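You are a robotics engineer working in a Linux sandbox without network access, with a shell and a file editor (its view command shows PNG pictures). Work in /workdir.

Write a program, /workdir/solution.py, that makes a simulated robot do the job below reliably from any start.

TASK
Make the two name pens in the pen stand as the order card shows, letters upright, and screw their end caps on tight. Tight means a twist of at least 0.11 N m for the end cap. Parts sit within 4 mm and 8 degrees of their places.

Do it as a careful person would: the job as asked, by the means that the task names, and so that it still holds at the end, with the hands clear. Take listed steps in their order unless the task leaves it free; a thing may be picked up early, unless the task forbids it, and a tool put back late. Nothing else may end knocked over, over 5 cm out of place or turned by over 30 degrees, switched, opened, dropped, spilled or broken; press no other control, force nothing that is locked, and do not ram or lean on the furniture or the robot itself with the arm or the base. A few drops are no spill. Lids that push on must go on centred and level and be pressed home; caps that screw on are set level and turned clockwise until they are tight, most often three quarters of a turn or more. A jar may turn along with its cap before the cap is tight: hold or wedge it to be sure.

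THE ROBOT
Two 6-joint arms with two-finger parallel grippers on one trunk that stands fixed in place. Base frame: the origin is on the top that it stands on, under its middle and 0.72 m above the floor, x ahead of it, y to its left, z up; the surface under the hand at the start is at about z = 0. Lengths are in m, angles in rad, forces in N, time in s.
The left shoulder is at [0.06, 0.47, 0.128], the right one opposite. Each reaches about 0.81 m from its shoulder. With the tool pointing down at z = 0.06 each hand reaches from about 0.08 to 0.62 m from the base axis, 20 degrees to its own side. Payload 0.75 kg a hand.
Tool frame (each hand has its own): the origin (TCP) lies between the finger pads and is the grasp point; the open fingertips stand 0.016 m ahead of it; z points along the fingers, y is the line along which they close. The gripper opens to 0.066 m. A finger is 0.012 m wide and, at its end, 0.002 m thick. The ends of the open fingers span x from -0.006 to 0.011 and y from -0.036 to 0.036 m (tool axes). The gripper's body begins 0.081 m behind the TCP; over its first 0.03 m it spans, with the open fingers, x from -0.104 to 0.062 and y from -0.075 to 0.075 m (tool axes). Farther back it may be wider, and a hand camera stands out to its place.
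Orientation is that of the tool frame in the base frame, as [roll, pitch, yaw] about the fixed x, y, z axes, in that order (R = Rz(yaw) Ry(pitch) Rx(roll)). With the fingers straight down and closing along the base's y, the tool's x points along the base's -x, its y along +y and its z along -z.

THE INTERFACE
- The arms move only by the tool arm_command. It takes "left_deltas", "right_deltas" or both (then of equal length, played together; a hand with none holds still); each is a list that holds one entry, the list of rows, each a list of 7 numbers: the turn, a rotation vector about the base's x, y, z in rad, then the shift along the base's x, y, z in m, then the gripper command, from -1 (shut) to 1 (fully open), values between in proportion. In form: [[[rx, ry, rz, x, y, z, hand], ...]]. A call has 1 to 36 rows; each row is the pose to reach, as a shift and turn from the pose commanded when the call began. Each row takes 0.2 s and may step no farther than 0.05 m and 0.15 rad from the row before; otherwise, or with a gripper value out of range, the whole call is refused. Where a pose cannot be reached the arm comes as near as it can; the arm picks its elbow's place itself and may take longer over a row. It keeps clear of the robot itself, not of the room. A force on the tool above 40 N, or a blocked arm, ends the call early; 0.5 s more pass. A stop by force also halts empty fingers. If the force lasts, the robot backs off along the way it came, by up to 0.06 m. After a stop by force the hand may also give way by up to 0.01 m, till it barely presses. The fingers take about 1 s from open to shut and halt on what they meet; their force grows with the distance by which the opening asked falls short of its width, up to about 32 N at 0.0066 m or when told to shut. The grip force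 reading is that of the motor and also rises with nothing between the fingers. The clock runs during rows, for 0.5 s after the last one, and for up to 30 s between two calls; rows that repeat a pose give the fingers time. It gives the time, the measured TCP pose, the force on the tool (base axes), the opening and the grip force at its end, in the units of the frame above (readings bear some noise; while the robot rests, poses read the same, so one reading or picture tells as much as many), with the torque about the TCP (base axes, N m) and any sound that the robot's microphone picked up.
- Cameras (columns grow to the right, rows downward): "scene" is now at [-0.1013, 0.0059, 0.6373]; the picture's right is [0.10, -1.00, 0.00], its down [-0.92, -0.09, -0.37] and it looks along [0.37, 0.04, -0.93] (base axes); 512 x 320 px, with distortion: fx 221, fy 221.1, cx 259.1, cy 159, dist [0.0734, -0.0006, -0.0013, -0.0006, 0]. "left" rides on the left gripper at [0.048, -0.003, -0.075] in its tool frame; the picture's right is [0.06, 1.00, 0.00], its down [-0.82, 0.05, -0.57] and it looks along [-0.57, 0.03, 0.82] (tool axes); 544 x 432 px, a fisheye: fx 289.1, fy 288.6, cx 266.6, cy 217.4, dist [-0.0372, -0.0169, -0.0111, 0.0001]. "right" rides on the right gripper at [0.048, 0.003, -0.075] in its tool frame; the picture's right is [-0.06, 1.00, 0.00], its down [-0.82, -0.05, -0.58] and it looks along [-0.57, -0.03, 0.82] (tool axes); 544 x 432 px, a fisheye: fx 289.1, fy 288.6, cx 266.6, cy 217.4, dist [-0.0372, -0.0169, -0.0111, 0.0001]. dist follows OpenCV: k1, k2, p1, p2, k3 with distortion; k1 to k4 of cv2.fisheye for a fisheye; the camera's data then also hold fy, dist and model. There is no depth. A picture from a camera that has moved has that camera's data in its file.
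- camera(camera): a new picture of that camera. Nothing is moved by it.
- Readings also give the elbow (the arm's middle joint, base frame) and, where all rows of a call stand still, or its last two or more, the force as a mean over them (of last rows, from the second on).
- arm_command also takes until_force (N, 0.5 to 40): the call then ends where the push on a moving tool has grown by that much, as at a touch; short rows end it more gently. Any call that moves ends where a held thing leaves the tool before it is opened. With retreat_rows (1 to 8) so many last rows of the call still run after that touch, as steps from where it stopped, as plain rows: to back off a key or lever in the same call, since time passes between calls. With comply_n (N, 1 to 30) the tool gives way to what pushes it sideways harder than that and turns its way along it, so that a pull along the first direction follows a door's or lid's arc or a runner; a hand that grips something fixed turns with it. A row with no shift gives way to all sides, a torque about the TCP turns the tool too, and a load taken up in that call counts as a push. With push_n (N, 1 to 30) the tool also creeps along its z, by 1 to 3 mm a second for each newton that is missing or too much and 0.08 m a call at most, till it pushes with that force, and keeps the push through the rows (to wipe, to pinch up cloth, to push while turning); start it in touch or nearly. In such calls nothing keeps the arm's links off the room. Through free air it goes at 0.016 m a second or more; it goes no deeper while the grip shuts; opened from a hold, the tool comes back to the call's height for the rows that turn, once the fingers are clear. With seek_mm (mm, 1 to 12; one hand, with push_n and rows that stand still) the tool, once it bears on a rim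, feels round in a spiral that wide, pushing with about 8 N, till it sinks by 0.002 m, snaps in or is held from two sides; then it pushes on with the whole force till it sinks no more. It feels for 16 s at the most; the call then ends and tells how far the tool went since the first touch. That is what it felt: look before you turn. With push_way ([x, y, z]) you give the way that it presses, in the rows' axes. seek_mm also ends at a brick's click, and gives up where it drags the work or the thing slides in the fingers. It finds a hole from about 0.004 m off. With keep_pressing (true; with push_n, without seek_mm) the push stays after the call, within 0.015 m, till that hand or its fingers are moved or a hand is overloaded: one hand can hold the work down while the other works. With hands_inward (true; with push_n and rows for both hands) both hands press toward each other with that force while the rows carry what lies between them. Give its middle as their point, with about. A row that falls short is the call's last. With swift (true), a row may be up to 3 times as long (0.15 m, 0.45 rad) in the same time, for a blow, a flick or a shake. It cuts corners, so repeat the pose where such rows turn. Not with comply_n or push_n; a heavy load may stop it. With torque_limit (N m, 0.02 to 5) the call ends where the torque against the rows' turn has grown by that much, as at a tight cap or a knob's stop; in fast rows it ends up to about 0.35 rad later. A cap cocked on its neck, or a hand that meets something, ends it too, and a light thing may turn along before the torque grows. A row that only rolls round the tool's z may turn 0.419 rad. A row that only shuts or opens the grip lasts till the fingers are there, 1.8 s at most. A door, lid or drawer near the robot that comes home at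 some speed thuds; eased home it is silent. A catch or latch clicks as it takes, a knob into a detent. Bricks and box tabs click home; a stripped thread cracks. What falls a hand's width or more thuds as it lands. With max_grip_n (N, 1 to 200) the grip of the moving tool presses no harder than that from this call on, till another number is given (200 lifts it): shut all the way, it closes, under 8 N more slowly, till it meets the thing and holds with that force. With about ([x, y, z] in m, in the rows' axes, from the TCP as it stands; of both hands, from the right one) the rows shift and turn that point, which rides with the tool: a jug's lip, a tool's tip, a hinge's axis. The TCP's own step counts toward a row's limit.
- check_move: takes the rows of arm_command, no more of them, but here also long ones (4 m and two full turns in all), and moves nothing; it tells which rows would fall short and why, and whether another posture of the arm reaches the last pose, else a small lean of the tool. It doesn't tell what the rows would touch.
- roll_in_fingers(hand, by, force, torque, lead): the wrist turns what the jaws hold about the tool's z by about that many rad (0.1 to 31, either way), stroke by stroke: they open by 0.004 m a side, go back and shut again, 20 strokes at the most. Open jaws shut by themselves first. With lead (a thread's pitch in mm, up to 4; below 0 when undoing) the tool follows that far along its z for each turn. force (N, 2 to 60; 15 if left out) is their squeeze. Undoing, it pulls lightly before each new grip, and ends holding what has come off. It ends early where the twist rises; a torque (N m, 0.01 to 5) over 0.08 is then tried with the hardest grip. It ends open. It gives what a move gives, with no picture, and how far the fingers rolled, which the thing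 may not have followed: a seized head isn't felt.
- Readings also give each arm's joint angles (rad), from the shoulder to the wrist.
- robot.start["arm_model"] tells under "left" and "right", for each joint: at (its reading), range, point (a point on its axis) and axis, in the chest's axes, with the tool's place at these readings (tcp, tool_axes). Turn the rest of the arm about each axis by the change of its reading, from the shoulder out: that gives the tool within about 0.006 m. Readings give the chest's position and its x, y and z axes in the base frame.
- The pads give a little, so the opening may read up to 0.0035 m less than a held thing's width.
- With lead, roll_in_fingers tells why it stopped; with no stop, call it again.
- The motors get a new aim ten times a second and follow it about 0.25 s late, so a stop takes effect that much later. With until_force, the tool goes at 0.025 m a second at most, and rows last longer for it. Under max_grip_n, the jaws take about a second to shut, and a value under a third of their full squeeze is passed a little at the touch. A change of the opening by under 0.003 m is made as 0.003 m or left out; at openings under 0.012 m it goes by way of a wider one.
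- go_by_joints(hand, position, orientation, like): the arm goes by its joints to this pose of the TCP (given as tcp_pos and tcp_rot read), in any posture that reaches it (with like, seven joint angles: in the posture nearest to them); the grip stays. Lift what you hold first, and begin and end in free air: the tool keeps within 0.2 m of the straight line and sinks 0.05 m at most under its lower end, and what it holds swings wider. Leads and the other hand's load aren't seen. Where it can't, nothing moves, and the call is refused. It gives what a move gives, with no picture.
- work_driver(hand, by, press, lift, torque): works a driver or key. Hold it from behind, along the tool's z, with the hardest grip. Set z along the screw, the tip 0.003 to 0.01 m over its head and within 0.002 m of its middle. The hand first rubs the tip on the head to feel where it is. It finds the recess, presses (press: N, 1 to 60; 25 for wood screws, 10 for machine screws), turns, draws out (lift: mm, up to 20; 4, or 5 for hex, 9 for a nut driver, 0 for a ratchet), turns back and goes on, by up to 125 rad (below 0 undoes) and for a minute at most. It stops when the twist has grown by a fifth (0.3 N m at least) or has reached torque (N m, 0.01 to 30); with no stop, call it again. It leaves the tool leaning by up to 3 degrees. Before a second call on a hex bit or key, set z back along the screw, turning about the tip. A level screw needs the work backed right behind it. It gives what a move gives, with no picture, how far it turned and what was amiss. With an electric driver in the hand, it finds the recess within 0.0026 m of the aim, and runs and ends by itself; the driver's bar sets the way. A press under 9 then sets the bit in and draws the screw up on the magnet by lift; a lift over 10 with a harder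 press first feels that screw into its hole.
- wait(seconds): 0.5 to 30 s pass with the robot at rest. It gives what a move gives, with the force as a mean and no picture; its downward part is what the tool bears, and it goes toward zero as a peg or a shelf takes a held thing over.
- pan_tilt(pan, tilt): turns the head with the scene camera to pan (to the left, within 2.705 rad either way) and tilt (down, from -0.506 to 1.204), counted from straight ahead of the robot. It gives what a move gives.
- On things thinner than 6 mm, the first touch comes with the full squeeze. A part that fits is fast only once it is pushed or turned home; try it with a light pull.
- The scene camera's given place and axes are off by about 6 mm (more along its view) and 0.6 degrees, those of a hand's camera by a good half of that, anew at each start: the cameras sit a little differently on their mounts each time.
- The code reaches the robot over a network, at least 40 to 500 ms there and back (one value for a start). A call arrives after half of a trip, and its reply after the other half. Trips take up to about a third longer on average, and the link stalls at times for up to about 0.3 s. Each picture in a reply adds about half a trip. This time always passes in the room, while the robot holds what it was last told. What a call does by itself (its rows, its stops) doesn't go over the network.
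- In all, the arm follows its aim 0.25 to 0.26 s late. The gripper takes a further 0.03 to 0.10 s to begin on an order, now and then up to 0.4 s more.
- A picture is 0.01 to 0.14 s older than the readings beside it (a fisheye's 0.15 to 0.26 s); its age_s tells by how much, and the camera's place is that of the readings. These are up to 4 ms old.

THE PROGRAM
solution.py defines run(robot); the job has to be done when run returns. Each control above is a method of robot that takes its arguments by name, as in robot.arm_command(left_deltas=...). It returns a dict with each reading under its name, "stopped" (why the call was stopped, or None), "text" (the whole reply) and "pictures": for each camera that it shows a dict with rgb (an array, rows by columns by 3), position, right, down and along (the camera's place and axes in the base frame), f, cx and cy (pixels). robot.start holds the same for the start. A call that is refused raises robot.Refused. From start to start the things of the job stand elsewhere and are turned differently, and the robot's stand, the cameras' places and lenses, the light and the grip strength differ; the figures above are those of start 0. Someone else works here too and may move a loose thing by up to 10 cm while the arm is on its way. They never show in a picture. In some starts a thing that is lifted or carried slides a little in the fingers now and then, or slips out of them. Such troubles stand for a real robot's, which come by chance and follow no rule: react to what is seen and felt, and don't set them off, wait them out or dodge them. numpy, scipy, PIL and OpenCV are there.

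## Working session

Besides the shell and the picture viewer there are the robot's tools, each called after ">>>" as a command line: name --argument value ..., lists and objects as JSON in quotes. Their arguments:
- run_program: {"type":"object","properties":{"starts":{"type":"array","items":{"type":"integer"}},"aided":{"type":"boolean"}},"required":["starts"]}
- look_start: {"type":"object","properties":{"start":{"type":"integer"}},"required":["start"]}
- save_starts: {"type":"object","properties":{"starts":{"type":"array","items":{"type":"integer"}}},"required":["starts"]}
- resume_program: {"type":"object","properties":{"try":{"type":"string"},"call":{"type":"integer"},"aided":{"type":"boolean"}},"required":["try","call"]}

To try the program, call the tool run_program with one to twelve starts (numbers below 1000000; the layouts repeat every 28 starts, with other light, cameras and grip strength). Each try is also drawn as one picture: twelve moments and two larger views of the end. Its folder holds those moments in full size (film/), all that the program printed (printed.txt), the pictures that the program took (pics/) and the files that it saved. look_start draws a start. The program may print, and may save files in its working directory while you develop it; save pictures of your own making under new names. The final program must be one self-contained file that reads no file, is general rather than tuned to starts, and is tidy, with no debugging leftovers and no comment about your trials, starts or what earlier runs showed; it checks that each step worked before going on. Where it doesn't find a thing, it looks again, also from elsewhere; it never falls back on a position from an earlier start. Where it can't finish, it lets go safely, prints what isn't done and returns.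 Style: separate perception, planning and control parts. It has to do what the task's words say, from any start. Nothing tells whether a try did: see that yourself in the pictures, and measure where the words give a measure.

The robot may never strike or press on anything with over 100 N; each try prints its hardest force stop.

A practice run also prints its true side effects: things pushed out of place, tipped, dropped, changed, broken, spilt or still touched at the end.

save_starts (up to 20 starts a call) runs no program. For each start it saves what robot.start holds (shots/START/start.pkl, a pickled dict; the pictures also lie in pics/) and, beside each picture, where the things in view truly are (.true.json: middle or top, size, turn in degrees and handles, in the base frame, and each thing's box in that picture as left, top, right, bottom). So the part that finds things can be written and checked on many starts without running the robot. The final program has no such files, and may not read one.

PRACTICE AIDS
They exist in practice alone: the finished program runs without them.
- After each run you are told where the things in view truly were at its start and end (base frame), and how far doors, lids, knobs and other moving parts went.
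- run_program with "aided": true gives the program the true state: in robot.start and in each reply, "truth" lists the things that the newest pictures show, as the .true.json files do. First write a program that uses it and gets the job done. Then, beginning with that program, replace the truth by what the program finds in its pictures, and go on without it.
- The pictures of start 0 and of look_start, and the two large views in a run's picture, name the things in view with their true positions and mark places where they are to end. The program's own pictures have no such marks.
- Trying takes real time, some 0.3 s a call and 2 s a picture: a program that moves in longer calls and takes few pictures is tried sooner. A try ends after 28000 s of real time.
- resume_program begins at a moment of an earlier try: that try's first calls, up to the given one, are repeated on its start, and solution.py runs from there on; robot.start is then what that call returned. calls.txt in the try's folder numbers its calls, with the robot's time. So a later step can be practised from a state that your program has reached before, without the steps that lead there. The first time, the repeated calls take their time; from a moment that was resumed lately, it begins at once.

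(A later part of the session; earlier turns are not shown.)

```bash
cd /workdir && cat src/70_workshop.py src/48_bench.py
```

```text
class Workshop:
    """Both arms and the head at the bench: safe travel, looking around, keeping track of the parts."""

    def __init__(self, robot):
        self.rng = np.random.default_rng(1)
        self.arms = left, right = [Arm(robot, side, robot.start) for side in SIDES]
        left.partner, right.partner = right, left
        self.head = Head(robot, robot.start)
        self.first_view = self.head.view_of(robot.start["pictures"]["scene"])
        self.bench = Bench(self.arms, self.first_view.position + [-0.06, 0, -0.04])

    def space(self, arm, extra_balls=(), without=()):
        return self.bench.space([arm.partner.whole_balls(), *extra_balls], without)

    def planner(self, pen, part=None):
        return Planner(self.arms, self.bench, pen, part)

    def travel(self, arm, q, margin=0.025):
        if arm.kin.room(q) < -0.08:
            raise Trouble(f"the {arm.side} arm cannot reach there")
        route = find_route(arm.kin, arm.hand(), self.space(arm), arm.q, q, self.rng, margin)
        if route is None:
            raise Trouble(f"no free way for the {arm.side} arm")
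        arm.follow(route[1:], 0.7 if arm.hold else 0.85, rest=0)
        arm.set_command(arm.command)
        arm.bias = arm.drag = np.zeros(6)

    def reach(self, arm, position, frame):
        self.travel(arm, arm.kin.joints(position, frame))

    def enter(self, arm, position, frame):
        """Go to the free pose from which some close work starts, and note it as the way out."""
        self.reach(arm, position, frame)
        arm.way_out = position, frame

    def park(self, arm, margin=0.03):
        q = park_posture(arm.kin)
        if np.abs(q - arm.q).max() > 0.1:
            self.travel(arm, q, margin)

    def table_cells(self):
        cells = grid(np.zeros(3), X, Y, np.arange(-0.05, 0.56, 0.05), np.arange(-0.58, 0.6, 0.05)).reshape(-1, 3)
        return cells[self.bench.fixtures().gaps(cells[:, None] + 0.02 * UP, 0.0) > 0.01]

    def tour(self, arm, marks, cells, count, margin):
        """Pictures of these cells of the table from several sides."""
        self.park(arm.partner, margin)
        views = []
        for q in survey_postures(arm, self.space(arm), marks, cells, self.rng, count):
            with suppress(Trouble):
                self.travel(arm, q, margin)
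                views.append(arm.look())
        return views

    def survey(self):
        """Find the fixed things, calibrate the arms, and map the parts."""
        bench = self.bench
        bench.card = find_card(self.first_view)
        for arm in self.arms:
            self.park(arm, 0.05)
        overviews = [self.first_view, self.head.look()]
        bench.card, bench.holes = find_card(overviews[1]), find_stand(overviews[1])
        marks = np.array([part.position for part in gather(bench, overviews) if part.kind in MARK_KINDS])
        cells, views = self.table_cells(), []
        for arm in self.arms:
            views += self.tour(arm, marks, cells[cells[:, 1] * np.sign(arm.kin.shoulder[1]) > -0.05], 12, 0.06)
        calibrate(self.arms, self.head, bench, overviews, views)
        bench.card, bench.holes = find_card(overviews[1]), find_stand(overviews[1])
        for pen, hole in bench.holes.items():
            near = [view for view in views if in_sight(view.arm, view.q[None], hole[None]).all() and view.pixel_size(hole) < 0.0014]
            bench.holes[pen] = refine_hole(near + overviews[1:], hole, [0.005 * X, 0.005 * Y, 0.001 * UP])
        add_parts(bench, views + overviews[1:])

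    def search(self, kind, near=None):
        """Look for the parts that the map lacks: first around a place, then all over the table."""
        cells = self.table_cells()
        tours = [(arm, cells[cells[:, 1] * np.sign(arm.kin.shoulder[1]) > -0.05], 8) for arm in self.arms]
        if near is not None:
            arms = sorted(self.arms, key=lambda arm: np.linalg.norm(arm.kin.shoulder - near))
            tours = [(arm, cells[np.linalg.norm(cells - near, axis=1) < 0.14], 3) for arm in arms[:1]] + tours
        for arm, region, count in tours:
            if not self.bench.lacks(kind):
                return
            add_parts(self.bench, self.tour(arm, region, region, count, 0.05))


# ---- What is known about the bench

PEN_BELOW, PEN_ABOVE = 0.045, 0.145    # from the middle of the barrel to the nib and to the rod's tip
ROD_TOP, ROD_LENGTH = 0.194, 0.109     # of a pen that stands in its hole


@dataclass(eq=False)
class Part:
    kind: Kind
    position: np.ndarray
    frame: np.ndarray = field(default_factory=lambda: np.eye(3))
    letters: np.ndarray = field(default_factory=lambda: np.zeros(len(LETTERS)))    # evidence for each
    weight: float = 0.0
    sighted: list = field(default_factory=list)    # (view, place)

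    def balls(self):
        if self.kind not in PENS:
            return np.array([[*self.position, (0.66 if self.kind is CUBE else 0.52) * self.kind.width]])
        along = [self.position + self.frame[:, 2] * z for z in (0.006 - PEN_BELOW, 0.032, PEN_ABOVE)]
        return np.vstack([balls_along(along[0], along[1], 0.007), balls_along(along[1], along[2], 0.003)])


class Bench:
    """The fixed things, the parts that lie loose, and what is on the pens that stand."""

    def __init__(self, arms, post_top):
        self.bases = [arm.kin.shoulder * [1, 1, 0] for arm in arms]
        self.post_top = post_top
        self.holes = self.card = None
        self.parts = []
        self.stacks = {}
        self.order = list(PENS)

    def stand_frame(self):
        return axis_turn(2, heading(self.holes[TEAL] - self.holes[PURPLE]) - np.pi / 2)

    def space(self, extra_balls=(), without=()):
        """The obstacles, but for some parts or standing pens."""
        columns = [[0, 0, 0.054, 0.045], [0, 0, 0.045, 0.065], [0, 0, 0.036, 0.115]]
        boxes = [(np.array([0.78, 0, 0.5]), np.eye(3), np.array([0.15, 1.0, 0.5]))]
        for base in self.bases:
            columns += [[*base[:2], 0.108, 0.012], [*base[:2], 0.07, 0.086], [*base[:2], 0.058, 0.18]]
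            boxes.append((base + [-0.13, 0, 0], np.eye(3), np.array([0.075, 0.065, 0.058])))
        if self.card is not None:
            axes = axis_turn(2, self.card[1]) @ axis_turn(1, 0.17)
            half = np.array([0.06, CARD_WIDTH / 2 + 0.01, CARD_HEIGHT / 2 + 0.02])
            boxes.append((self.card[0] + axes @ [half[0] - 0.005, 0, CARD_HEIGHT / 2], axes, half))
        if self.holes is not None:
            middle = (self.holes[TEAL] + self.holes[PURPLE]) / 2 * [1, 1, 0]
            boxes += [(middle, self.stand_frame(), np.array(half)) for half in ([0.023, 0.076, STAND_TOP], [0.036, 0.096, 0.009])]
        for pen, stack in self.stacks.items():
            if pen not in without:
                columns += [[*self.holes[pen][:2], 0.007, ROD_TOP + 0.002]]
                columns += [[*self.holes[pen][:2], 0.014, self.stack_top(pen)]] if stack else []
        balls = [balls_along([0, 0, 0.11], self.post_top, 0.034), [[*self.post_top, 0.08]], *extra_balls]
        balls += [part.balls() for part in self.parts if part not in without]
        return Space(np.vstack(balls), np.array(columns), boxes)

    def lacks(self, kind):
        """How many parts of this kind are neither in their places nor on the map."""
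        placed = [*self.stacks, *(kind_of(item) for stack in self.stacks.values() for item in stack)]
        return wanted(kind) - placed.count(kind) - sum(part.kind is kind for part in self.parts)

    def stack_top(self, pen):
        return ROD_TOP - ROD_LENGTH + sum(kind_of(item).height for item in self.stacks[pen])

    def letter_of(self, cube):
        """The letter of a cube on the map, when the letters still needed are shared out best."""
        cubes = [part for part in self.parts if part.kind is CUBE]
        needed = [item for pen in PENS for item in ORDER[pen][len(self.stacks.get(pen, [])):] if isinstance(item, str)]
        evidence = np.array([part.letters - part.letters.max() for part in cubes])[:, [LETTERS.index(letter) for letter in needed]]
        return {cubes[row]: needed[column] for row, column in zip(*linear_sum_assignment(-evidence))}.get(cube)

    def offers(self, item):
        """The parts on the map that are this entry of the order."""
        return [part for part in self.parts if part.kind is kind_of(item) and (part.kind is not CUBE or self.letter_of(part) == item)]

    def pen_of(self, part):
        """The pen that a part belongs to; None for a cap."""
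        item = self.letter_of(part) if part.kind is CUBE else part.kind
        return next((pen for pen in PENS if item in (pen, *ORDER[pen])), None)

    def foreseen(self, pens, parts):
        """The bench as it would be with these pens threaded and these parts loose."""
        bench = copy.copy(self)
        bench.stacks, bench.parts = {pen: ORDER[pen] for pen in pens}, parts
        return bench

    def fixtures(self):
        """The obstacles that are no loose parts."""
        return self.space(without=self.parts)

    def sightings(self, view):
        """The view's sightings that lie on the open table, in free sight."""
        found, space = sightings(view), self.fixtures()
        if not found:
            return []
        places = np.array([place for _, place in found])
        lines = places[:, None] + np.linspace(0.003, 0.3, 50)[:, None] * unit(view.position - places)[:, None]
        reach = np.linalg.norm(view.position - places, axis=1)[:, None] > np.linspace(0.003, 0.3, 50)
        free = space.gaps(lines, np.where(reach, -0.003, -1.0)) > 0
        free &= (places[:, 0] > -0.14) & (np.abs(places[:, 1]) < 0.66)
        return [sighting for sighting, is_free in zip(found, free) if is_free]


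def kind_of(item):
    """The kind of an entry of the order."""
    return CUBE if isinstance(item, str) else item


def gather(bench, views, gate=0.012):
    """Parts from the sightings that agree between views, the best attested first."""
    found = [(spot, place, view) for view in views for spot, place in bench.sightings(view)]
    parts = []
    for kind in KINDS:
        own = [entry for entry in found if entry[0].kind is kind]
        places = np.array([place for _, place, _ in own]).reshape(-1, 3)
        pixels = np.array([view.pixel_size(place) for _, place, view in own])
        weights = 1 / (1 + (pixels / 0.001) ** 2)
        near = cdist(places, places) < gate + 2 * np.maximum.outer(pixels, pixels)
        while weights.any():
            members = near[np.argmax(near @ weights * (weights > 0))] & (weights > 0)
            position = np.average(places[members], 0, weights[members])
            sighted = [(own[i][2], places[i]) for i in np.flatnonzero(members)]
            parts.append(Part(kind, position, weight=weights[members].sum(), sighted=sighted))
            weights[members] = 0
    return sorted(parts, key=lambda part: -part.weight)


def wanted(kind):
    """How many parts of this kind the order takes."""
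    return 1 if kind in PENS else 2 if kind is CAP else sum(kind_of(item) is kind for items in ORDER.values() for item in items)


def locate(view, part, reach):
    """The pose of a part on the table, as one close picture shows it."""
    if part.kind is CUBE:
        return fit_cube(view, part.position, reach)
    freedom = shifts(X * reach, Y * reach) + (turns(UP * 0.12) if part.kind in PENS else [])
    return fit_outline([view], part.kind.shape, part.position, part.frame, freedom, None if part.kind is CAP else part.kind.colour)


def pen_frame(yaw):
    """The frame of a pen that lies with its rod toward this heading."""
    return axis_turn(2, yaw) @ axis_turn(1, np.pi / 2)


def find_pen_heading(part):
    """Where the rod points, from all views that sighted the barrel."""
    yaws, scores = np.radians(np.arange(0, 360, 1.5)), 0
    along, across = level(yaws)[:, None], level(yaws + np.pi / 2)[:, None]
    for view, place in part.sighted:
        def covered(offset):
            colours = view.sample(place + np.linspace(0.045, 0.14, 30)[:, None] * along + offset * across)
            return 1 - np.maximum(BARE_WOOD(colours), MAT(colours))
        rod = (covered(0) - np.maximum(covered(-0.007), covered(0.007))).clip(0).mean(1)
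        barrel = part.kind.colour(view.sample(place + np.linspace(-0.028, 0.028, 12)[:, None] * along)).mean(1)
        scores += (rod + 2 * barrel) / view.pixel_size(place)
    return yaws[np.argmax(scores)]


def refine(part):
    """Settle the pose of a gathered part, and read it, from the views that sighted it."""
    if part.kind in PENS:
        part.frame = pen_frame(find_pen_heading(part))
    fits = [(view, locate(view, Part(part.kind, place, part.frame), 0.004))
            for view, place in part.sighted if view.pixel_size(place) < 0.0016]
    fits = [(view, fit) for view, fit in fits if fit.score > part.kind.least_score]
    if not fits:
        return
    weights = np.array([view.pixel_size(part.position) ** -2 for view, _ in fits])
    part.position = np.average([fit.position for _, fit in fits], 0, weights)
    if part.kind is CUBE:
        part.frame = axis_turn(2, np.angle(weights @ np.exp([4j * heading(fit.frame[:, 0]) for _, fit in fits])) / 4)
        part.letters = sum(read_cube(view, fit.position, part.frame)[2] for view, fit in fits)


def overlap(a, b):
    balls_a, balls_b = a.balls(), b.balls()
    return (cdist(balls_a[:, :3], balls_b[:, :3]) - balls_a[:, 3:] - balls_b[:, 3]).min() < 0


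def add_parts(bench, views):
    """Enter the parts that these views show and that the bench still lacks."""
    for part in sorted(gather(bench, views), key=lambda part: (part.kind is CAP, -part.weight)):
        if part.weight > 0.3 and bench.lacks(part.kind):
            refine(part)
            part.sighted = []
            if not any(overlap(part, other) for other in bench.parts):
                bench.parts.append(part)
```

```bash
cd /workdir && cat src/75_skills.py src/80_job.py; cat mk.sh; cat ed.py
```

```text
# ---- Taking parts from the table and setting them down


class Lost(Trouble):
    """A part is not where it was believed to be."""

    def __init__(self, kind, place):
        super().__init__(f"the {kind.name} is not where it was")
        self.kind, self.place = kind, place


GRIP_WIDTHS = {CUBE: (0.0125, 0.016), PINK: (0.0145, 0.019), YELLOW: (0.0225, 0.027), CAP: (0.0115, 0.0145),
               TEAL: (0.008, 0.013), PURPLE: (0.008, 0.013)}


def grips_well(arm, kind):
    low, high = GRIP_WIDTHS[kind]
    return low < arm.opening < high


def inspect(shop, arm, part, reach):
    """Settle a part's pose, and read it, in a new picture. Gives the angle by which it lies otherwise than believed."""
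    view = arm.look()
    fit = locate(view, part, reach)
    turned, seen, letters = rotation_vector(fit.frame @ part.frame.T)[2], fit.score > part.kind.least_score, 0
    if part.kind is CUBE:
        turned = wrap(turned, np.pi / 2)
        letters = read_cube(view, fit.position, axis_turn(2, turned) @ part.frame)[2]
        seen = fit.score > 0.8 * CUBE.least_score and letters.max() > 1.3
    note("inspect", part.kind.name, "%.2f" % fit.score, (fit.position - part.position) * 1e3, np.max(letters).round(1))
    if not seen:
        shop.bench.parts.remove(part)
        raise Lost(part.kind, part.position)
    part.position, part.frame, part.letters = fit.position, axis_turn(2, turned) @ part.frame, part.letters + letters
    return turned


def pick(shop, arm, part, tool, item):
    """Take a part from the table with the tool in about this frame."""
    shop.park(arm.partner)
    arm.ask_opening(open_width(part.kind))
    hold = hold_for(part, tool)
    shop.enter(arm, part.position - tool @ hold.point + HOVER * UP, tool)
    tool = axis_turn(2, inspect(shop, arm, part, 0.008)) @ tool
    arm.glide(part.position - tool @ hold.point + 0.018 * UP, tool)
    tool = axis_turn(2, inspect(shop, arm, part, 0.004)) @ tool
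    if part not in shop.bench.offers(item):
        raise Trouble(f"this bead is no {item}")
    arm.glide(part.position - tool @ hold.point + 0.007 * UP, tool)
    arm.centre(hold.point, part.position, 0.001, hover=0.006, tries=4)
    arm.dip(hold.point, arm.point(hold.point)[2] - part.position[2])
    arm.centre(hold.point, part.position, 0.0015, tries=3)
    inspect(shop, arm, part, 0.004)
    arm.set_opening(0.0)
    tcp, tool = arm.pose()
    place = (part.position - tcp) @ tool
    note("grip", "%.4f" % arm.opening, (place - hold.point) * 1e3)
    if not grips_well(arm, part.kind):
        raise Trouble(f"the fingers missed the {part.kind.name}")
    shop.bench.parts.remove(part)
    square = axis_turn(2, wrap(heading(tool[:, 1]) - heading(part.frame[:, 1]), np.pi / 2) * (part.kind is not PINK))
    arm.hold = Hold(part.kind, place * [1, 0, 1], tool.T @ square @ part.frame, part.letters)
    arm.way_out = tcp + HOVER * UP, tool
    arm.leave()
    check_hold(arm, arm.look())


def check_hold(arm, view):
    """See that the part is still in the fingers, and follow it if it has slid."""
    hold = arm.hold
    if not grips_well(arm, hold.kind):
        raise Trouble(f"the {hold.kind.name} has slipped")
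    if hold.kind not in PENS:
        fit = find_in_hand(view, hold, arm.opening, 0.003)
        note("hold", "%.2f" % fit.score, (fit.position - hold.point) * 1e3, "%.2f" % (fit.swelling * 1e3))
        if fit.score > 0.4 and np.linalg.norm(fit.position - hold.point) > 0.002:
            hold.point = fit.position


def put_down(shop, arm, stop):
    """Set the held part on the table in this pose."""
    hold = arm.hold
    position, tool = hold.tool_pose(stop.position, stop.frame)
    shop.enter(arm, position + HOVER * UP, tool)
    check_hold(arm, arm.look())
    arm.glide(stop.position - tool @ hold.point + 0.008 * UP, tool)
    arm.dip(hold.point, arm.point(hold.point)[2] - stop.position[2] + 0.002)
    stop.position[:2], stop.letters = arm.point(hold.point)[:2], hold.letters
    release(arm)
    shop.bench.parts.append(stop)
    arm.leave()


def release(arm):
    """Open gently at first, so that the part is not flicked."""
    arm.set_opening(arm.hold.kind.width + 0.008)
    arm.set_opening(open_width(arm.hold.kind))
    arm.hold = None


# ---- Standing a pen in its hole


def stand_pen(shop, arm, pen):
    hold, hole, witness = arm.hold, shop.bench.holes[pen], arm.partner
    witness.ask_opening(witness.FULL_OPENING)
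    foot, (tool, q) = hold.foot(), shop.planner(pen).for_standing(arm, hold, shop.rng)
    if q is None:
        raise Trouble("the pen cannot be brought over its hole as it is held")
    shop.enter(arm, hole - tool @ foot + 0.045 * UP, tool)
    shop.travel(witness, q)

    def measure(holes=None):
        views = [arm.look(), witness.look()]
        holes = holes or [refine_hole([view], hole, 0.003 * picture_axes(view, hole)) for view in views]
        error = barrel_error(views, holes, hole, arm.point(foot))
        note("barrel", error and error[0] * 1e3, error and np.degrees(error[1]), (arm.point(foot) - hole) * 1e3)
        if error is None:
            raise Trouble("the barrel is not to be seen over its hole")
        return holes, arm.pose()[1].T @ (hole + error[0] - arm.point(foot)), rotation(error[1]) @ arm.pose()[1]

    for height in (0.026, 0.01):
        arm.glide(hole + height * UP - tool @ foot, tool)
        holes, slip, tool = measure()
        foot = foot + slip
    for attempt in range(8):
        goal = hole + 0.00025 * np.sqrt(attempt) * level(2.4 * attempt)
        for _ in range(3):
            arm.centre(foot, goal, 0.0003, hover=0.0025)
            slip = measure(holes)[1]
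            foot = foot + slip - (slip @ tool[2]) * tool[2]
            if arm.aside(foot, goal) < 0.00045:
                break
        arm.dip(foot, 0.01)
        note("dip", (arm.point(foot) - hole) * 1e3)
        if arm.point(foot)[2] < hole[2] - 0.004:
            break
        arm.dip(foot, -0.003)
    else:
        raise Trouble("the barrel does not go into its hole")
    for depth in (0.015, 0.024):
        arm.glide(goal - depth * UP - tool @ foot, tool, pace=0.12)
    note("in", (arm.point(foot) - hole) * 1e3)
    if arm.point(foot)[2] > hole[2] - 0.014:
        raise Trouble("the barrel sticks in its hole")
    release(arm)
    shop.bench.stacks[pen] = []
    arm.way_out = arm.pose()[0] - 0.045 * unit(tool[:, 2] * [1, 1, 0]) + 0.01 * UP, tool
    arm.leave()


# ---- Threading a bead


def thread(shop, arm, pen, item):
    bench, hold = shop.bench, arm.hold
    cost, frame = least(*shop.planner(pen).at_pen(arm, hold))
    if not np.isfinite(cost):
        raise Trouble("the bead does not fit over its rod as it is held")
    tip, bare = bench.holes[pen] * [1, 1, 0] + ROD_TOP * UP, ROD_TOP - bench.stack_top(pen)
    position, tool = hold.tool_pose(tip + 0.035 * UP, frame)
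    shop.reach(arm, position + SIDE_STEP * tool[:, 1], tool)
    arm.way_out = position, tool
    correction = np.zeros(3)
    for attempt in range(8):
        if attempt:
            arm.glide(position, tool)
            arm.glide(position + SIDE_STEP * tool[:, 1], tool, pace=0.5)
        views = [arm.look()]
        arm.glide(position - SIDE_STEP * tool[:, 1], tool, pace=0.5)
        views.append(arm.look())
        check_hold(arm, views[-1])
        foot = hold.foot()
        tip = find_tip(views, tip, bare).position
        arm.glide(tip + 0.012 * UP - tool @ foot, tool, pace=0.4)
        views.append(arm.look())
        rod = find_tip(views, tip, bare, 0.002)
        note("tip", "%.2f" % rod.score, (tip - bench.holes[pen]) * 1e3, (rod.position - tip) * 1e3)
        tip = rod.position
        arm.centre(foot, tip + correction, 0.0005, hover=0.0035)
        note("over", (arm.point(foot) - tip) * 1e3)
        arm.dip(foot, 0.011)
        height = arm.point(foot)[2] - tip[2]
        note("dip", (arm.point(foot) - tip) * 1e3)
        if height < -0.0045:
            break
        sight = unit(tip - views[-1].position)
        correction = sight * height / sight[2] + 0.0004 * attempt * level(2.4 * attempt)
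    else:
        raise Trouble("the bead does not go onto its rod")
    depth = min(bare - 0.004, 0.055)
    low = (tip + bench.holes[pen]) / 2 * [1, 1, 0] + (tip[2] - depth) * UP
    arm.glide(tip + (low - tip) * [depth / 0.055, depth / 0.055, 1] - tool @ foot, tool, pace=0.15)
    note("low", (arm.point(foot) - tip) * 1e3, depth)
    if arm.point(foot)[2] > tip[2] - 0.6 * depth:
        raise Trouble("the bead sticks on its rod")
    arm.look()
    release(arm)
    bench.stacks[pen].append(item)
    arm.leave()
    arm.look()


# ---- Screwing a cap on

TIGHT = 0.16    # N m, with a margin over what the task asks


def steady(shop, arm, pen, tool):
    """Take hold of a standing pen's barrel."""
    middle = shop.bench.holes[pen] * [1, 1, 0] + (SEATED + PEN_GRIP) * UP
    back = -unit(tool[:, 2] * [1, 1, 0])
    arm.ask_opening(open_width(CAP))
    shop.enter(arm, middle - tool @ STEADY_POINT + 0.04 * back, tool)
    arm.glide(middle - tool @ STEADY_POINT, tool)
    for _ in range(3):
        view = arm.look()
        fit = find_barrel(view, middle - 0.013 * UP)
        miss = (fit.position + 0.013 * fit.frame[:, 2] - arm.point(STEADY_POINT)) @ tool[:, 1]
        note("steady", "%.2f" % fit.score, miss * 1e3, (arm.point(STEADY_POINT) - middle) * 1e3)
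        if abs(miss) < 0.0006:
            break
        arm.nudge(STEADY_POINT, miss * tool[:, 1])
    arm.set_opening(0.0)
    if not grips_well(arm, pen):
        raise Trouble("the fingers missed the barrel")


def screw(shop, arm, pen):
    bench, hold, helper, bead = shop.bench, arm.hold, arm.partner, ORDER[pen][-1]
    cost, frame, helper_tool = shop.planner(pen).for_screwing(arm, hold)
    if not np.isfinite(cost):
        raise Trouble("there is no room to screw the cap on as it is held")
    top = bench.holes[pen] * [1, 1, 0] + bench.stack_top(pen) * UP
    position, tool = hold.tool_pose(top + 0.045 * UP, frame)
    shop.enter(arm, position, tool)
    steady(shop, helper, pen, helper_tool)
    arm.twist(STROKE)
    views = [arm.look()]
    arm.twist(-STROKE)
    views.append(arm.look())
    check_hold(arm, views[-1])
    fit = find_on_rod(views, bead, top - bead.height / 2 * UP, arm.opening, 0.008)
    top, foot = fit.position + bead.height / 2 * UP, hold.foot()
    note("top", "%.2f" % fit.score, (top - bench.holes[pen]) * 1e3)
    tip = top + 0.005 * UP
    arm.glide(tip + 0.01 * UP - tool @ foot, tool)
    arm.centre(foot, tip, 0.0005, hover=0.003)
    arm.look()
    note("over", (arm.point(foot) - top) * 1e3)
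    arm.dip(foot, 0.009)
    note("dip", (arm.point(foot) - top) * 1e3)
    arm.look()
    height = arm.point(hold.point)[2]
    tight = 0
    for stroke in range(16):
        try:
            arm.twist(STROKE, torque_limit=TIGHT)
            tight = 0
        except Stopped:
            tight += 1
        note("stroke", "%.2f" % arm.q[5], "%.4f" % arm.opening, (arm.point(foot) - top) * 1e3)
        if stroke == 0:
            arm.dip(foot, -0.006)
            note("pull", (arm.point(foot) - top) * 1e3)
            arm.look()
            arm.dip(foot, 0.004)
        arm.step(np.zeros(6))
        arm.set_opening(open_width(CAP))
        arm.hold = None
        if tight == 2:
            break
        arm.twist(-STROKE)
        for _ in range(2):
            fit = find_on_rod([arm.look()], bead, top - bead.height / 2 * UP, arm.opening, 0.008, 0.0001)
            goal = fit.position * [1, 1, 0] + (height - 0.001) * UP
            miss = goal - arm.point(hold.point)
            note("regrip", "%.2f" % fit.score, miss * 1e3)
            if np.linalg.norm(miss[:2]) < 0.001 and abs(miss[2]) < 0.0015:
                break
            arm.centre(hold.point, goal, 0.0007, tries=5)
        arm.set_opening(0.0)
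    bench.stacks[pen].append(CAP)
    arm.way_out = arm.pose()[0] + 0.04 * UP, arm.pose()[1]
    arm.leave()
    helper.set_opening(open_width(CAP))
    helper.leave()


# ---- The job


def name_of(item):
    return f"letter bead {item}" if isinstance(item, str) else item.name


def fetch(shop, pen, item):
    """Get a part of this sort into a hand, held so that it can go onto the pen; gives that arm."""
    for _ in range(4):
        if not shop.bench.offers(item):
            shop.search(kind_of(item))
        plans = [(shop.planner(pen, part).plan(shop.rng), part) for part in shop.bench.offers(item)]
        if not plans:
            raise Trouble(f"no {name_of(item)} is to be found")
        plan, part = min(plans, key=lambda entry: entry[0].cost)
        if not np.isfinite(plan.cost):
            raise Trouble(f"no hand can bring the {name_of(item)} to its place")
        note("plan", name_of(item), plan.arm.side, "%.1f" % plan.cost, part.position, plan.stopover and plan.stopover.position)
        pick(shop, plan.arm, part, plan.tool, item)
        if plan.stopover is None:
            return plan.arm
        put_down(shop, plan.arm, plan.stopover)
    raise Trouble(f"the {name_of(item)} does not come within reach")


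def recover(shop, pen, trouble):
    """Get both hands free and clear, and look for what has gone missing."""
    lost = trouble if isinstance(trouble, Lost) else None
    for arm in shop.arms:
        if arm.hold and not grips_well(arm, arm.hold.kind):
            lost, arm.hold = Lost(arm.hold.kind, arm.pose()[0] * [1, 1, 0]), None
        if not arm.hold and arm.grip == -1:
            arm.set_opening(0.04)
        arm.leave()
    for arm in shop.arms:
        if arm.hold:
            shop.park(arm.partner)
            stop = shop.planner(pen).resting_place(arm, arm.hold, shop.rng)[1]
            if stop is None:
                raise Trouble(f"there is no place to put the {arm.hold.kind.name} down")
            put_down(shop, arm, stop)
    if lost:
        shop.search(lost.kind, lost.place)


def add_item(shop, pen, item):
    for _ in range(4):
        try:
            arm = fetch(shop, pen, item)
            if item is pen:
                return stand_pen(shop, arm, pen)
            return screw(shop, arm, pen) if item is CAP else thread(shop, arm, pen, item)
        except Trouble as trouble:
            print(f"{name_of(item)}: {trouble}")
            recover(shop, pen, trouble)
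    raise Trouble(f"the {name_of(item)} could not be put in its place")


def steps_left(bench):
    return [(pen, item) for pen in PENS for item in [pen, *ORDER[pen], CAP][len(bench.stacks[pen]) + 1 if pen in bench.stacks else 0:]]


def run(robot):
    shop = Workshop(robot)
    shop.survey()
    for pen, item in steps_left(shop.bench):
        add_item(shop, pen, item)
    for arm in shop.arms:
        shop.park(arm)
#!/bin/bash
# usage: mk.sh ['python line']  -> solution.py (development build)
(cat src/*.py dev.py; echo "$1") > solution.py; python3 -m py_compile solution.py; python3 -m pyflakes solution.py 2>/dev/null | grep -i undefined
def sub(p,old,new):
    p='/workdir/src/'+p if not p.startswith(('/','src','dev','t_')) else p
    s=open(p).read(); assert s.count(old)==1,(p,s.count(old),old); open(p,'w').write(s.replace(old,new))
def between(p,a,b,new):
    p='/workdir/src/'+p if not p.startswith(('/','src','dev','t_')) else p
    s=open(p).read(); assert s.count(a)==1,(p,s.count(a),a); i=s.index(a); j=s.index(b,i) if b else len(s); open(p,'w').write(s[:i]+new+s[j:])
```

```bash
cd /workdir && cat src/20_camera.py src/30_outline.py src/35_room.py src/48_closeups.py; cat dev.py
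```

```text
# ============================================================================
# Perception
# ============================================================================

WOOD = np.array([190.0, 160.0, 110.0])


class View:
    """A picture with its lens and its place in the room; gain makes the table's colour WOOD."""

    def __init__(self, data, gain=1.0, arm=None, q=None):
        self.rgb = (np.asarray(data["rgb"])[..., :3] * gain).astype(np.float32)
        self.focal = np.array([data["f"], data.get("fy", data["f"])])
        self.middle = np.array([data["cx"], data["cy"]])
        self.dist = np.array(data.get("dist", np.zeros(5)), float)
        self.fisheye = data.get("model") == "fisheye"
        self.position, self.frame = given_place(data)
        self.arm, self.q = arm, q
        self.update()

    def update(self):
        """Take over the newest calibration of the arm that carries the camera."""
        if self.arm is not None:
            self.position, self.frame = self.arm.camera_pose(self.q)

    def pixels(self, local):
        """Pixels of points given in the camera's axes."""
        x, y, z, k = local[..., 0], local[..., 1], local[..., 2], self.dist
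        if self.fisheye:
            across = np.maximum(np.hypot(x, y), 1e-12)
            angle = np.arctan2(across, z)
            t = np.minimum(angle, 1.15) ** 2
            scale = angle * (1 + t * (k[0] + t * (k[1] + t * (k[2] + t * k[3])))) / across
            x, y = x * scale, y * scale
        else:
            a, b = x / np.maximum(z, 1e-3), y / np.maximum(z, 1e-3)
            r = np.minimum(a * a + b * b, 4.0)
            scale = 1 + r * (k[0] + r * (k[1] + r * k[4]))
            x = a * scale + 2 * k[2] * a * b + k[3] * (r + 2 * a * a)
            y = b * scale + 2 * k[3] * a * b + k[2] * (r + 2 * b * b)
        return np.stack([x, y], -1) * self.focal + self.middle

    def directions(self, pixels):
        """Inverse of pixels: unit vectors in the camera's axes."""
        aim = (np.asarray(pixels, float) - self.middle) / self.focal
        flat = aim.copy()
        for _ in range(16):
            if self.fisheye:
                angle = np.linalg.norm(flat, axis=-1, keepdims=True)
                local = np.concatenate([flat * np.sinc(angle / np.pi), np.cos(angle)], -1)
            else:
                local = np.concatenate([flat, np.ones_like(flat[..., :1])], -1)
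            flat += 0.7 * (aim - (self.pixels(local) - self.middle) / self.focal)
        return unit(local)

    def project(self, points):
        return self.pixels((np.asarray(points) - self.position) @ self.frame)

    def toward(self, points):
        return unit((np.asarray(points) - self.position) @ self.frame)

    def at_height(self, directions, z):
        """Where lines of sight, given in the camera's axes, come down to this height."""
        rays = directions @ self.frame.T
        return self.position + rays * (z - self.position[2]) / np.minimum(rays[..., 2:], -1e-3)

    def pixel_size(self, point):
        return np.linalg.norm(point - self.position, axis=-1) / self.focal[0]

    def holds(self, pixels, border):
        inside = ((pixels > border) & (pixels < np.array(self.rgb.shape[1::-1]) - border)).all(-1)
        return inside & (np.linalg.norm(pixels - self.middle, axis=-1) < (self.focal[0] - border if self.fisheye else np.inf))

    def frames(self, points, border=6):
        return self.holds(self.project(points), border)

    def sample(self, points):
        """The colours at a grid of points in the room."""
        pixels = self.project(points).astype(np.float32)
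        return cv2.remap(self.rgb, pixels[..., 0], pixels[..., 1], cv2.INTER_CUBIC, borderMode=cv2.BORDER_REPLICATE)

    @cached_property
    def spots(self):
        return find_spots(self)


def given_place(picture):
    axes = np.array([picture["right"], picture["down"], picture["along"]]).T
    return np.array(picture["position"], float), Rotation.from_matrix(axes).as_matrix()


def grid(centre, down, right, rows, columns):
    """Points centre + rows * down + columns * right, laid out as a picture."""
    return centre + np.multiply.outer(rows, down)[:, None] + np.multiply.outer(columns, right)


def white_balance(picture):
    view = View(picture)
    table = grid(np.zeros(3), X, Y, np.linspace(0, 0.5, 40), np.linspace(-0.5, 0.5, 70))
    colours = view.sample(table)[view.frames(table)]
    red, green, blue = colours.T
    wood = colours[(red > 0.97 * green) & (green > 1.08 * blue) & (red > 80)]
    return WOOD / np.median(wood, 0) if len(wood) > 20 else np.ones(3)


# ---- Fitting the outline of a known convex shape to one or more pictures


def outline(view, corners, count=90):
    """Points on the outline of a convex body as this view sees it, with outward normals."""
    rays = corners - view.position
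    ahead = unit(rays.mean(0))
    across = unit(np.cross(ahead, view.frame[:, 1]))
    flat = rays @ np.array([across, np.cross(ahead, across)]).T / (rays @ ahead)[:, None]
    ring = cv2.convexHull(flat.astype(np.float32), returnPoints=False)[:, 0]
    ring = np.append(ring, ring[0])
    gone = np.concatenate([[0], np.cumsum(np.linalg.norm(np.diff(flat[ring], axis=0), axis=1))])
    marks = (np.arange(count) + 0.5) * gone[-1] / count
    points = np.column_stack([np.interp(marks, gone, axis) for axis in corners[ring].T])
    edges = np.diff(corners[ring], axis=0)[np.searchsorted(gone, marks) - 1]
    normals = unit(np.cross(edges, points - view.position))
    return points, normals * np.sign(((points - corners.mean(0)) * normals).sum(1))[:, None]


def edge_strength(view, points, normals, offsets, colour):
    """How much each place along each normal looks like the edge of a thing of this colour."""
    strip = view.sample(points[:, None] + offsets[:, None] * normals[:, None])
    pixel = view.pixel_size(points.mean(0)) / (offsets[1] - offsets[0])
    slope = pixel * np.linalg.norm(ndimage.gaussian_filter1d(np.sqrt(strip.clip(0) + 8), 0.7 * pixel, 1, order=1), axis=2)
    strength = slope / (slope + 0.7)
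    if colour is not None:
        inside = ndimage.shift(colour(strip), (0, 1.6 * pixel), order=1, mode="nearest")
        strength *= 0.15 + 0.85 * inside
    return strength


@dataclass
class Fit:
    position: np.ndarray
    frame: np.ndarray
    score: float
    swelling: float = 0.0


def fit_outline(views, shape, position, frame, freedom, colour=None, usable=None):
    """The pose near the given one whose outline lies best on edges in the pictures.

    Each row of freedom is a change (shift, turn, swelling) that the pose may be off by, either way.
    usable(view, points, normals) tells which outline points can be trusted.
    """
    freedom = np.array(freedom, float)
    spread = np.random.default_rng(0).uniform(-1, 1, (1200, len(freedom)))
    spread[0] = 0
    total, score = np.zeros(len(freedom)), 0.0
    for scales, count in (((1.0, 0.4, 0.15), 1200), ((0.12, 0.06, 0.03, 0.015), 300)):
        strengths, levers = [], []
        reach = scales[0] * 1.6 * np.linalg.norm(freedom[:, :3], axis=1).max() + 0.003
        step = max(min(view.pixel_size(position) for view in views) / 3, reach / 150)
        offsets = np.arange(-int(reach / step), int(reach / step) + 1) * step
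        for view in views:
            points, normals = outline(view, position + shape @ frame.T)
            keep = view.frames(points) & (True if usable is None else usable(view, points, normals))
            if keep.sum() >= 6:
                points, normals = points[keep], normals[keep]
                strengths.append(edge_strength(view, points, normals, offsets, colour))
                levers.append(np.column_stack([normals, np.cross(points - position, normals), np.ones(len(points))]) @ freedom.T / step)
        if not strengths:
            return Fit(position, frame, 0.0)
        strengths, levers, best = np.vstack(strengths), np.vstack(levers), np.zeros(len(freedom))
        for scale in scales:
            blur = 0.5 * scale * np.sqrt((levers ** 2).sum(1).mean()) / count ** (1 / max(len(freedom), 2))
            soft = ndimage.gaussian_filter1d(strengths, max(blur, 0.3), 1)
            trials = best + scale * spread[:count]
            where = np.clip(len(offsets) // 2 + total @ freedom[:, 6] / step + trials @ levers.T, 0, len(offsets) - 1.001)
            low, share, rows = where.astype(int), where % 1, np.arange(len(soft))
            scores = (soft[rows, low] * (1 - share) + soft[rows, low + 1] * share).mean(1)
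            pick = np.argmax(scores - 0.015 * ((total + trials) ** 2).sum(1))
            best, score = trials[pick], scores[pick]
        total, motion = total + best, best @ freedom
        position, frame = position + motion[:3], rotation(motion[3:6]) @ frame
    return Fit(position, frame, score, total @ freedom[:, 6])


def shifts(*vectors):
    return [[*v, 0, 0, 0, 0] for v in vectors]


def turns(*vectors):
    return [[0, 0, 0, *v, 0] for v in vectors]


def swelling(amount):
    return [[0, 0, 0, 0, 0, 0, amount]]


# ---- The stand and the order card

STAND_TOP = 0.0465
CARD_WIDTH, CARD_HEIGHT = 0.42, 0.28
HOLE = turned_shape([(6.8, 0)])


def find_stand(view):
    """Rough middles of the two holes, by matching the stand's top in a view from above."""
    step, best = 0.002, (0.3, None)
    xs, ys = np.arange(0.05, 0.5, step), np.arange(-0.4, 0.4, step)
    top = view.sample(grid(UP * STAND_TOP, X, Y, xs, ys))
    offsets = grid(np.zeros(3), X, Y, np.arange(-14, 15) * step, np.arange(-40, 41) * step)
    for yaw in np.radians(np.arange(-40, 41, 2)):
        across, along, _ = np.moveaxis(offsets @ axis_turn(2, yaw), -1, 0)
        model = np.full(offsets.shape, (190, 135, 75), np.float32)
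        model[np.hypot(abs(along) - 0.045, across) < 0.007] = 40, 25, 10
        model[(abs(along - 0.064) < 0.004) & (abs(across) < 0.015)] = 50, 160, 145
        model[(abs(along + 0.064) < 0.004) & (abs(across) < 0.015)] = 135, 70, 150
        _, score, _, (column, row) = cv2.minMaxLoc(cv2.matchTemplate(top, cv2.GaussianBlur(model, (0, 0), 1), cv2.TM_CCOEFF_NORMED))
        if score > best[0]:
            middle, half = np.array([xs[row + 14], ys[column + 40], STAND_TOP]), 0.045 * level(yaw + np.pi / 2)
            best = score, {TEAL: middle + half, PURPLE: middle - half}
    return best[1]


def refine_hole(views, hole, ways):
    return fit_outline(views, HOLE, hole, np.eye(3), shifts(*ways), DARK).position


def find_card(view):
    """The middle and the heading of the line along which the card's face meets the table."""
    step, best = 0.004, (0.0, None)
    xs, ys = np.arange(0.25, 0.85, step), np.arange(-0.7, 0.8, step)
    table = grid(np.zeros(3), X, Y, xs, ys)
    colours = view.sample(table)
    paper = (WHITE(colours) * (tones(colours)[0] > -0.2) * view.frames(table, 1)).astype(np.float32)
    offsets = grid(np.zeros(3), X, Y, np.arange(-30, 31) * step, np.arange(-65, 66) * step)
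    for yaw in np.radians(np.arange(-24, 25, 1.5)):
        behind, along, _ = np.moveaxis(offsets @ axis_turn(2, yaw), -1, 0)
        beside = abs(along) > CARD_WIDTH / 2
        model = np.where(beside | (behind < 0), -3.0 * (abs(behind + 0.005) < 0.025), np.exp(-np.abs(behind) / 0.03))
        _, score, _, (column, row) = cv2.minMaxLoc(cv2.matchTemplate(paper, model.astype(np.float32), cv2.TM_CCORR))
        if score > max(best[0], 100):
            best = score, (np.array([xs[row + 30], ys[column + 65], 0.0]), yaw)
    return best[1]


# ---- Close looks: a part in the fingers, a barrel over its hole, the tip of a rod

BARREL_END = turned_shape([(6.05, 0), (6.05, 26)])


def across(view, point):
    """The horizontal direction at right angles to the line of sight."""
    return unit(np.cross(point - view.position, UP))


def past_fingers(opening):
    """A test for outline points that the fingers of the camera's own hand do not hide."""
    def usable(view, points, normals):
        tcp, tool = view.arm.kin.pose(view.q)
        lines = (points + 0.0007 * normals)[:, None] + np.linspace(0.001, 0.06, 40)[:, None] * unit(view.position - points)[:, None]
        x, y, z = np.moveaxis((lines - tcp) @ tool, -1, 0)
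        back, out = 0.016 - z, np.abs(y) - opening / 2
        return ~((back > -0.0012) & (np.abs(x - 0.003) < 0.0067 + 0.37 * back) & (out > 0.087 * back - 0.0003) & (out < 0.0032 + 0.5 * back)).any(1)
    return usable


def find_in_hand(view, hold, opening, reach):
    """The pose, in the tool's frame, of a part that may have slid in the fingers."""
    tcp, tool = view.arm.kin.pose(view.q)
    kind, position = hold.kind, tcp + tool @ hold.point
    slide = np.cross(unit(position - view.position), tool[:, 1])
    freedom = shifts(slide * reach, tool[:, 1] * 0.0015) + swelling(0.0004)
    fit = fit_outline([view], kind.shape, position, tool @ hold.turn, freedom, None, past_fingers(opening))
    return Fit((fit.position - tcp) @ tool, tool.T @ fit.frame, fit.score, fit.swelling)


def picture_axes(view, point):
    """The level and the rising direction at right angles to the line of sight."""
    side = across(view, point)
    return np.array([side, np.cross(side, unit(point - view.position))])


def find_barrel(view, foot, reach=0.004):
    """The lower end of an upright barrel; nothing is learnt along the line of sight."""
    side = across(view, foot)
    freedom = shifts(side * reach, UP * 0.003) + turns(np.cross(UP, side) * 0.08) + swelling(0.0003)
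    return fit_outline([view], BARREL_END, foot, np.eye(3), freedom, None, lambda view, points, normals: normals[:, 2] < 0.5)


def barrel_error(views, holes, hole, foot):
    """From two sides: where a barrel's foot is, counted from the hole, and the turn that sets it upright.

    Each view has its own idea of where the hole is, which takes the errors of its arm out.
    """
    fits = [find_barrel(view, foot + own - hole) for view, own in zip(views, holes)]
    if min(fit.score for fit in fits) < 0.4:
        return None
    axes = np.array([picture_axes(view, foot) * [[1], [0.15]] for view in views])
    offsets = apply(axes, np.array([fit.position for fit in fits]) - holes)
    leans = [fit.frame[:, 2] @ side for fit, side in zip(fits, axes[:, 0])]
    return np.linalg.lstsq(axes.reshape(-1, 3), offsets.ravel())[0], np.cross(np.linalg.lstsq(axes[:, 0], leans)[0], UP)


def rod_shape(length):
    return turned_shape([(0.6, 0), (1.2, -0.6), (1.5, -1.5), (1.5, -1000 * length)])


def find_tip(views, tip, length, reach=0.006):
    """The tip of a standing rod, of which this length is bare."""
    freedom = shifts(X * reach, Y * reach, UP * 0.003) + turns(X * 0.03, Y * 0.03)
    return fit_outline(views, rod_shape(min(length - 0.003, 0.025)), tip, np.eye(3), freedom, None, lambda view, points, normals: normals[:, 2] > -0.3)


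def find_on_rod(views, kind, position, opening, reach=0.006, height_reach=0.003):
    """A round bead on a standing pen."""
    freedom = shifts(X * reach, Y * reach, UP * height_reach)
    return fit_outline(views, kind.shape, position, np.eye(3), freedom, kind.colour, past_fingers(opening))


# ---- development helpers
import pickle, os, sys, time, traceback, copy
np.set_printoptions(precision=1, suppress=True, linewidth=200)
def short(r):
    return ' | '.join(l for l in r['text'].split('\n') if not l.startswith(('left_','right_','chest','head','t:')) and 'joints allow' not in l)
class DEV: n=0; t=0; shop=None; pics=0; log=None; truth=None
def note(*a):
    if DEV.log is None: DEV.log=open('log.txt','w',buffering=1)
    print(DEV.n,*[x.round(3).tolist() if isinstance(x,np.ndarray) and a[0]=='plan' else x for x in a],file=DEV.log)
class Spy:
    def __init__(s,robot): s.r=robot; s.start=robot.start; s.Refused=robot.Refused
    def __getattr__(s,name):
        def f(**k):
            r=getattr(s.r,name)(**k); DEV.n+=1; DEV.t=r.get('t',DEV.t)
            if r.get('stopped') or 'sound' in r['text'].lower(): note('STOP' if r.get('stopped') else 'SOUND',short(r)[:230])
            if name=='camera':
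                fr=sys._getframe(2); os.makedirs('looks',exist_ok=True); p=dict(r['pictures'][k['camera']]); p['rgb']=cv2.imencode('.png',np.asarray(p['rgb']))[1]
                pickle.dump(dict(camera=k['camera'],picture=p,tag=fr.f_code.co_name,state=state_of(DEV.shop),truth=r.get('truth')),open('looks/%04d_%s_%s.pkl'%(DEV.n,fr.f_code.co_name,k['camera']),'wb'))
            return r
        return f
KN={k.name:k for k in KINDS}
def state_of(w):
    b=w.bench; nm=lambda i:i if isinstance(i,str) else i.name
    return copy.deepcopy(dict(n=DEV.n,head=w.head.errors,card=b.card,holes=b.holes and {k.name:v for k,v in b.holes.items()},stacks={k.name:[nm(i) for i in v] for k,v in b.stacks.items()},
      parts=[(p.kind.name,p.position,p.frame,p.letters) for p in b.parts],
      arms=[dict(errors=a.kin.errors,q=a.q,opening=a.opening,command=a.command,grip=a.grip,hold=a.hold and {**vars(a.hold),'kind':a.hold.kind.name}) for a in w.arms]))
def restore(w,s):
    b=w.bench; w.head.errors=s['head']; b.card=s['card']; b.holes=s['holes'] and {KN[k]:v for k,v in s['holes'].items()}; b.stacks={KN[k]:[KN.get(i,i) for i in v] for k,v in s['stacks'].items()}
    b.parts=[Part(KN[k],*r) for k,*r in s['parts']]
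    for a,d in zip(w.arms,s['arms']):
        a.kin.set_errors(d['errors']); a.q,a.opening,a.command,a.grip=d['q'],d['opening'],d['command'],d['grip']; a.hold=d['hold'] and Hold(**{**d['hold'],'kind':KN[d['hold']['kind']]})
def save(name,im): cv2.imwrite(name+'.png',np.ascontiguousarray(im[...,::-1]).clip(0,255).astype(np.uint8))
RESUME=None; LIMIT=99
_Workshop,_add_item,_run=Workshop,add_item,run
class Enough(BaseException): pass
def add_item(shop,pen,item):
    global LIMIT
    pickle.dump(state_of(shop),open('state_%d.pkl'%DEV.n,'wb')); note('=====',pen.name,name_of(item),'t %.0f'%DEV.t)
    LIMIT-=1
    if LIMIT<0: raise Enough
    return _add_item(shop,pen,item)
def run(robot):
    global Workshop
    spy=Spy(robot); t=time.time()
    if RESUME: spy.start=pickle.load(open('/workdir/runs/%s/start.pkl'%RESUME[0],'rb'))
    pickle.dump(spy.start,open('start.pkl','wb')); w=DEV.shop=_Workshop(spy); Workshop=lambda r:w
    if RESUME:
        restore(w,pickle.load(open('/workdir/runs/%s/state_%d.pkl'%RESUME,'rb'))); DEV.n=RESUME[1]; w.survey=lambda:None
    try: _run(spy)
    except Enough: pass
    except Exception: print("\n".join(l for l in traceback.format_exc().split("\n") if "~~" not in l and "^^" not in l)[-500:])
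    print('calls',DEV.n,'t',DEV.t,'real %.0f'%(time.time()-t))
_step=Arm.step
def step_spy(self,step):
    q=self.q.copy(); _step(self,step)
    if DEV.steps is None: DEV.steps=open('steps.txt','w',buffering=1)
    print(DEV.n,self.side[0],sys._getframe(1).f_code.co_name,'q',' '.join('%.2f'%x for x in q),'ask',' '.join('%5.1f'%x for x in step*1e3),'got',' '.join('%5.1f'%x for x in (self.q-q)*1e3),file=DEV.steps)
DEV.steps=None; Arm.step=step_spy
_play=Arm.play; DEV.plays=None
def play_spy(self,commands,**o):
    q=self.q.copy(); c=self.known_command().copy(); _play(self,commands,**o)
    if DEV.plays is None: DEV.plays=open('plays.pkl','wb',buffering=0)
    pickle.dump((DEV.n,self.side,sys._getframe(2).f_code.co_name,q,c,np.array(commands),self.q.copy(),self.hold is not None),DEV.plays)
Arm.play=play_spy
```

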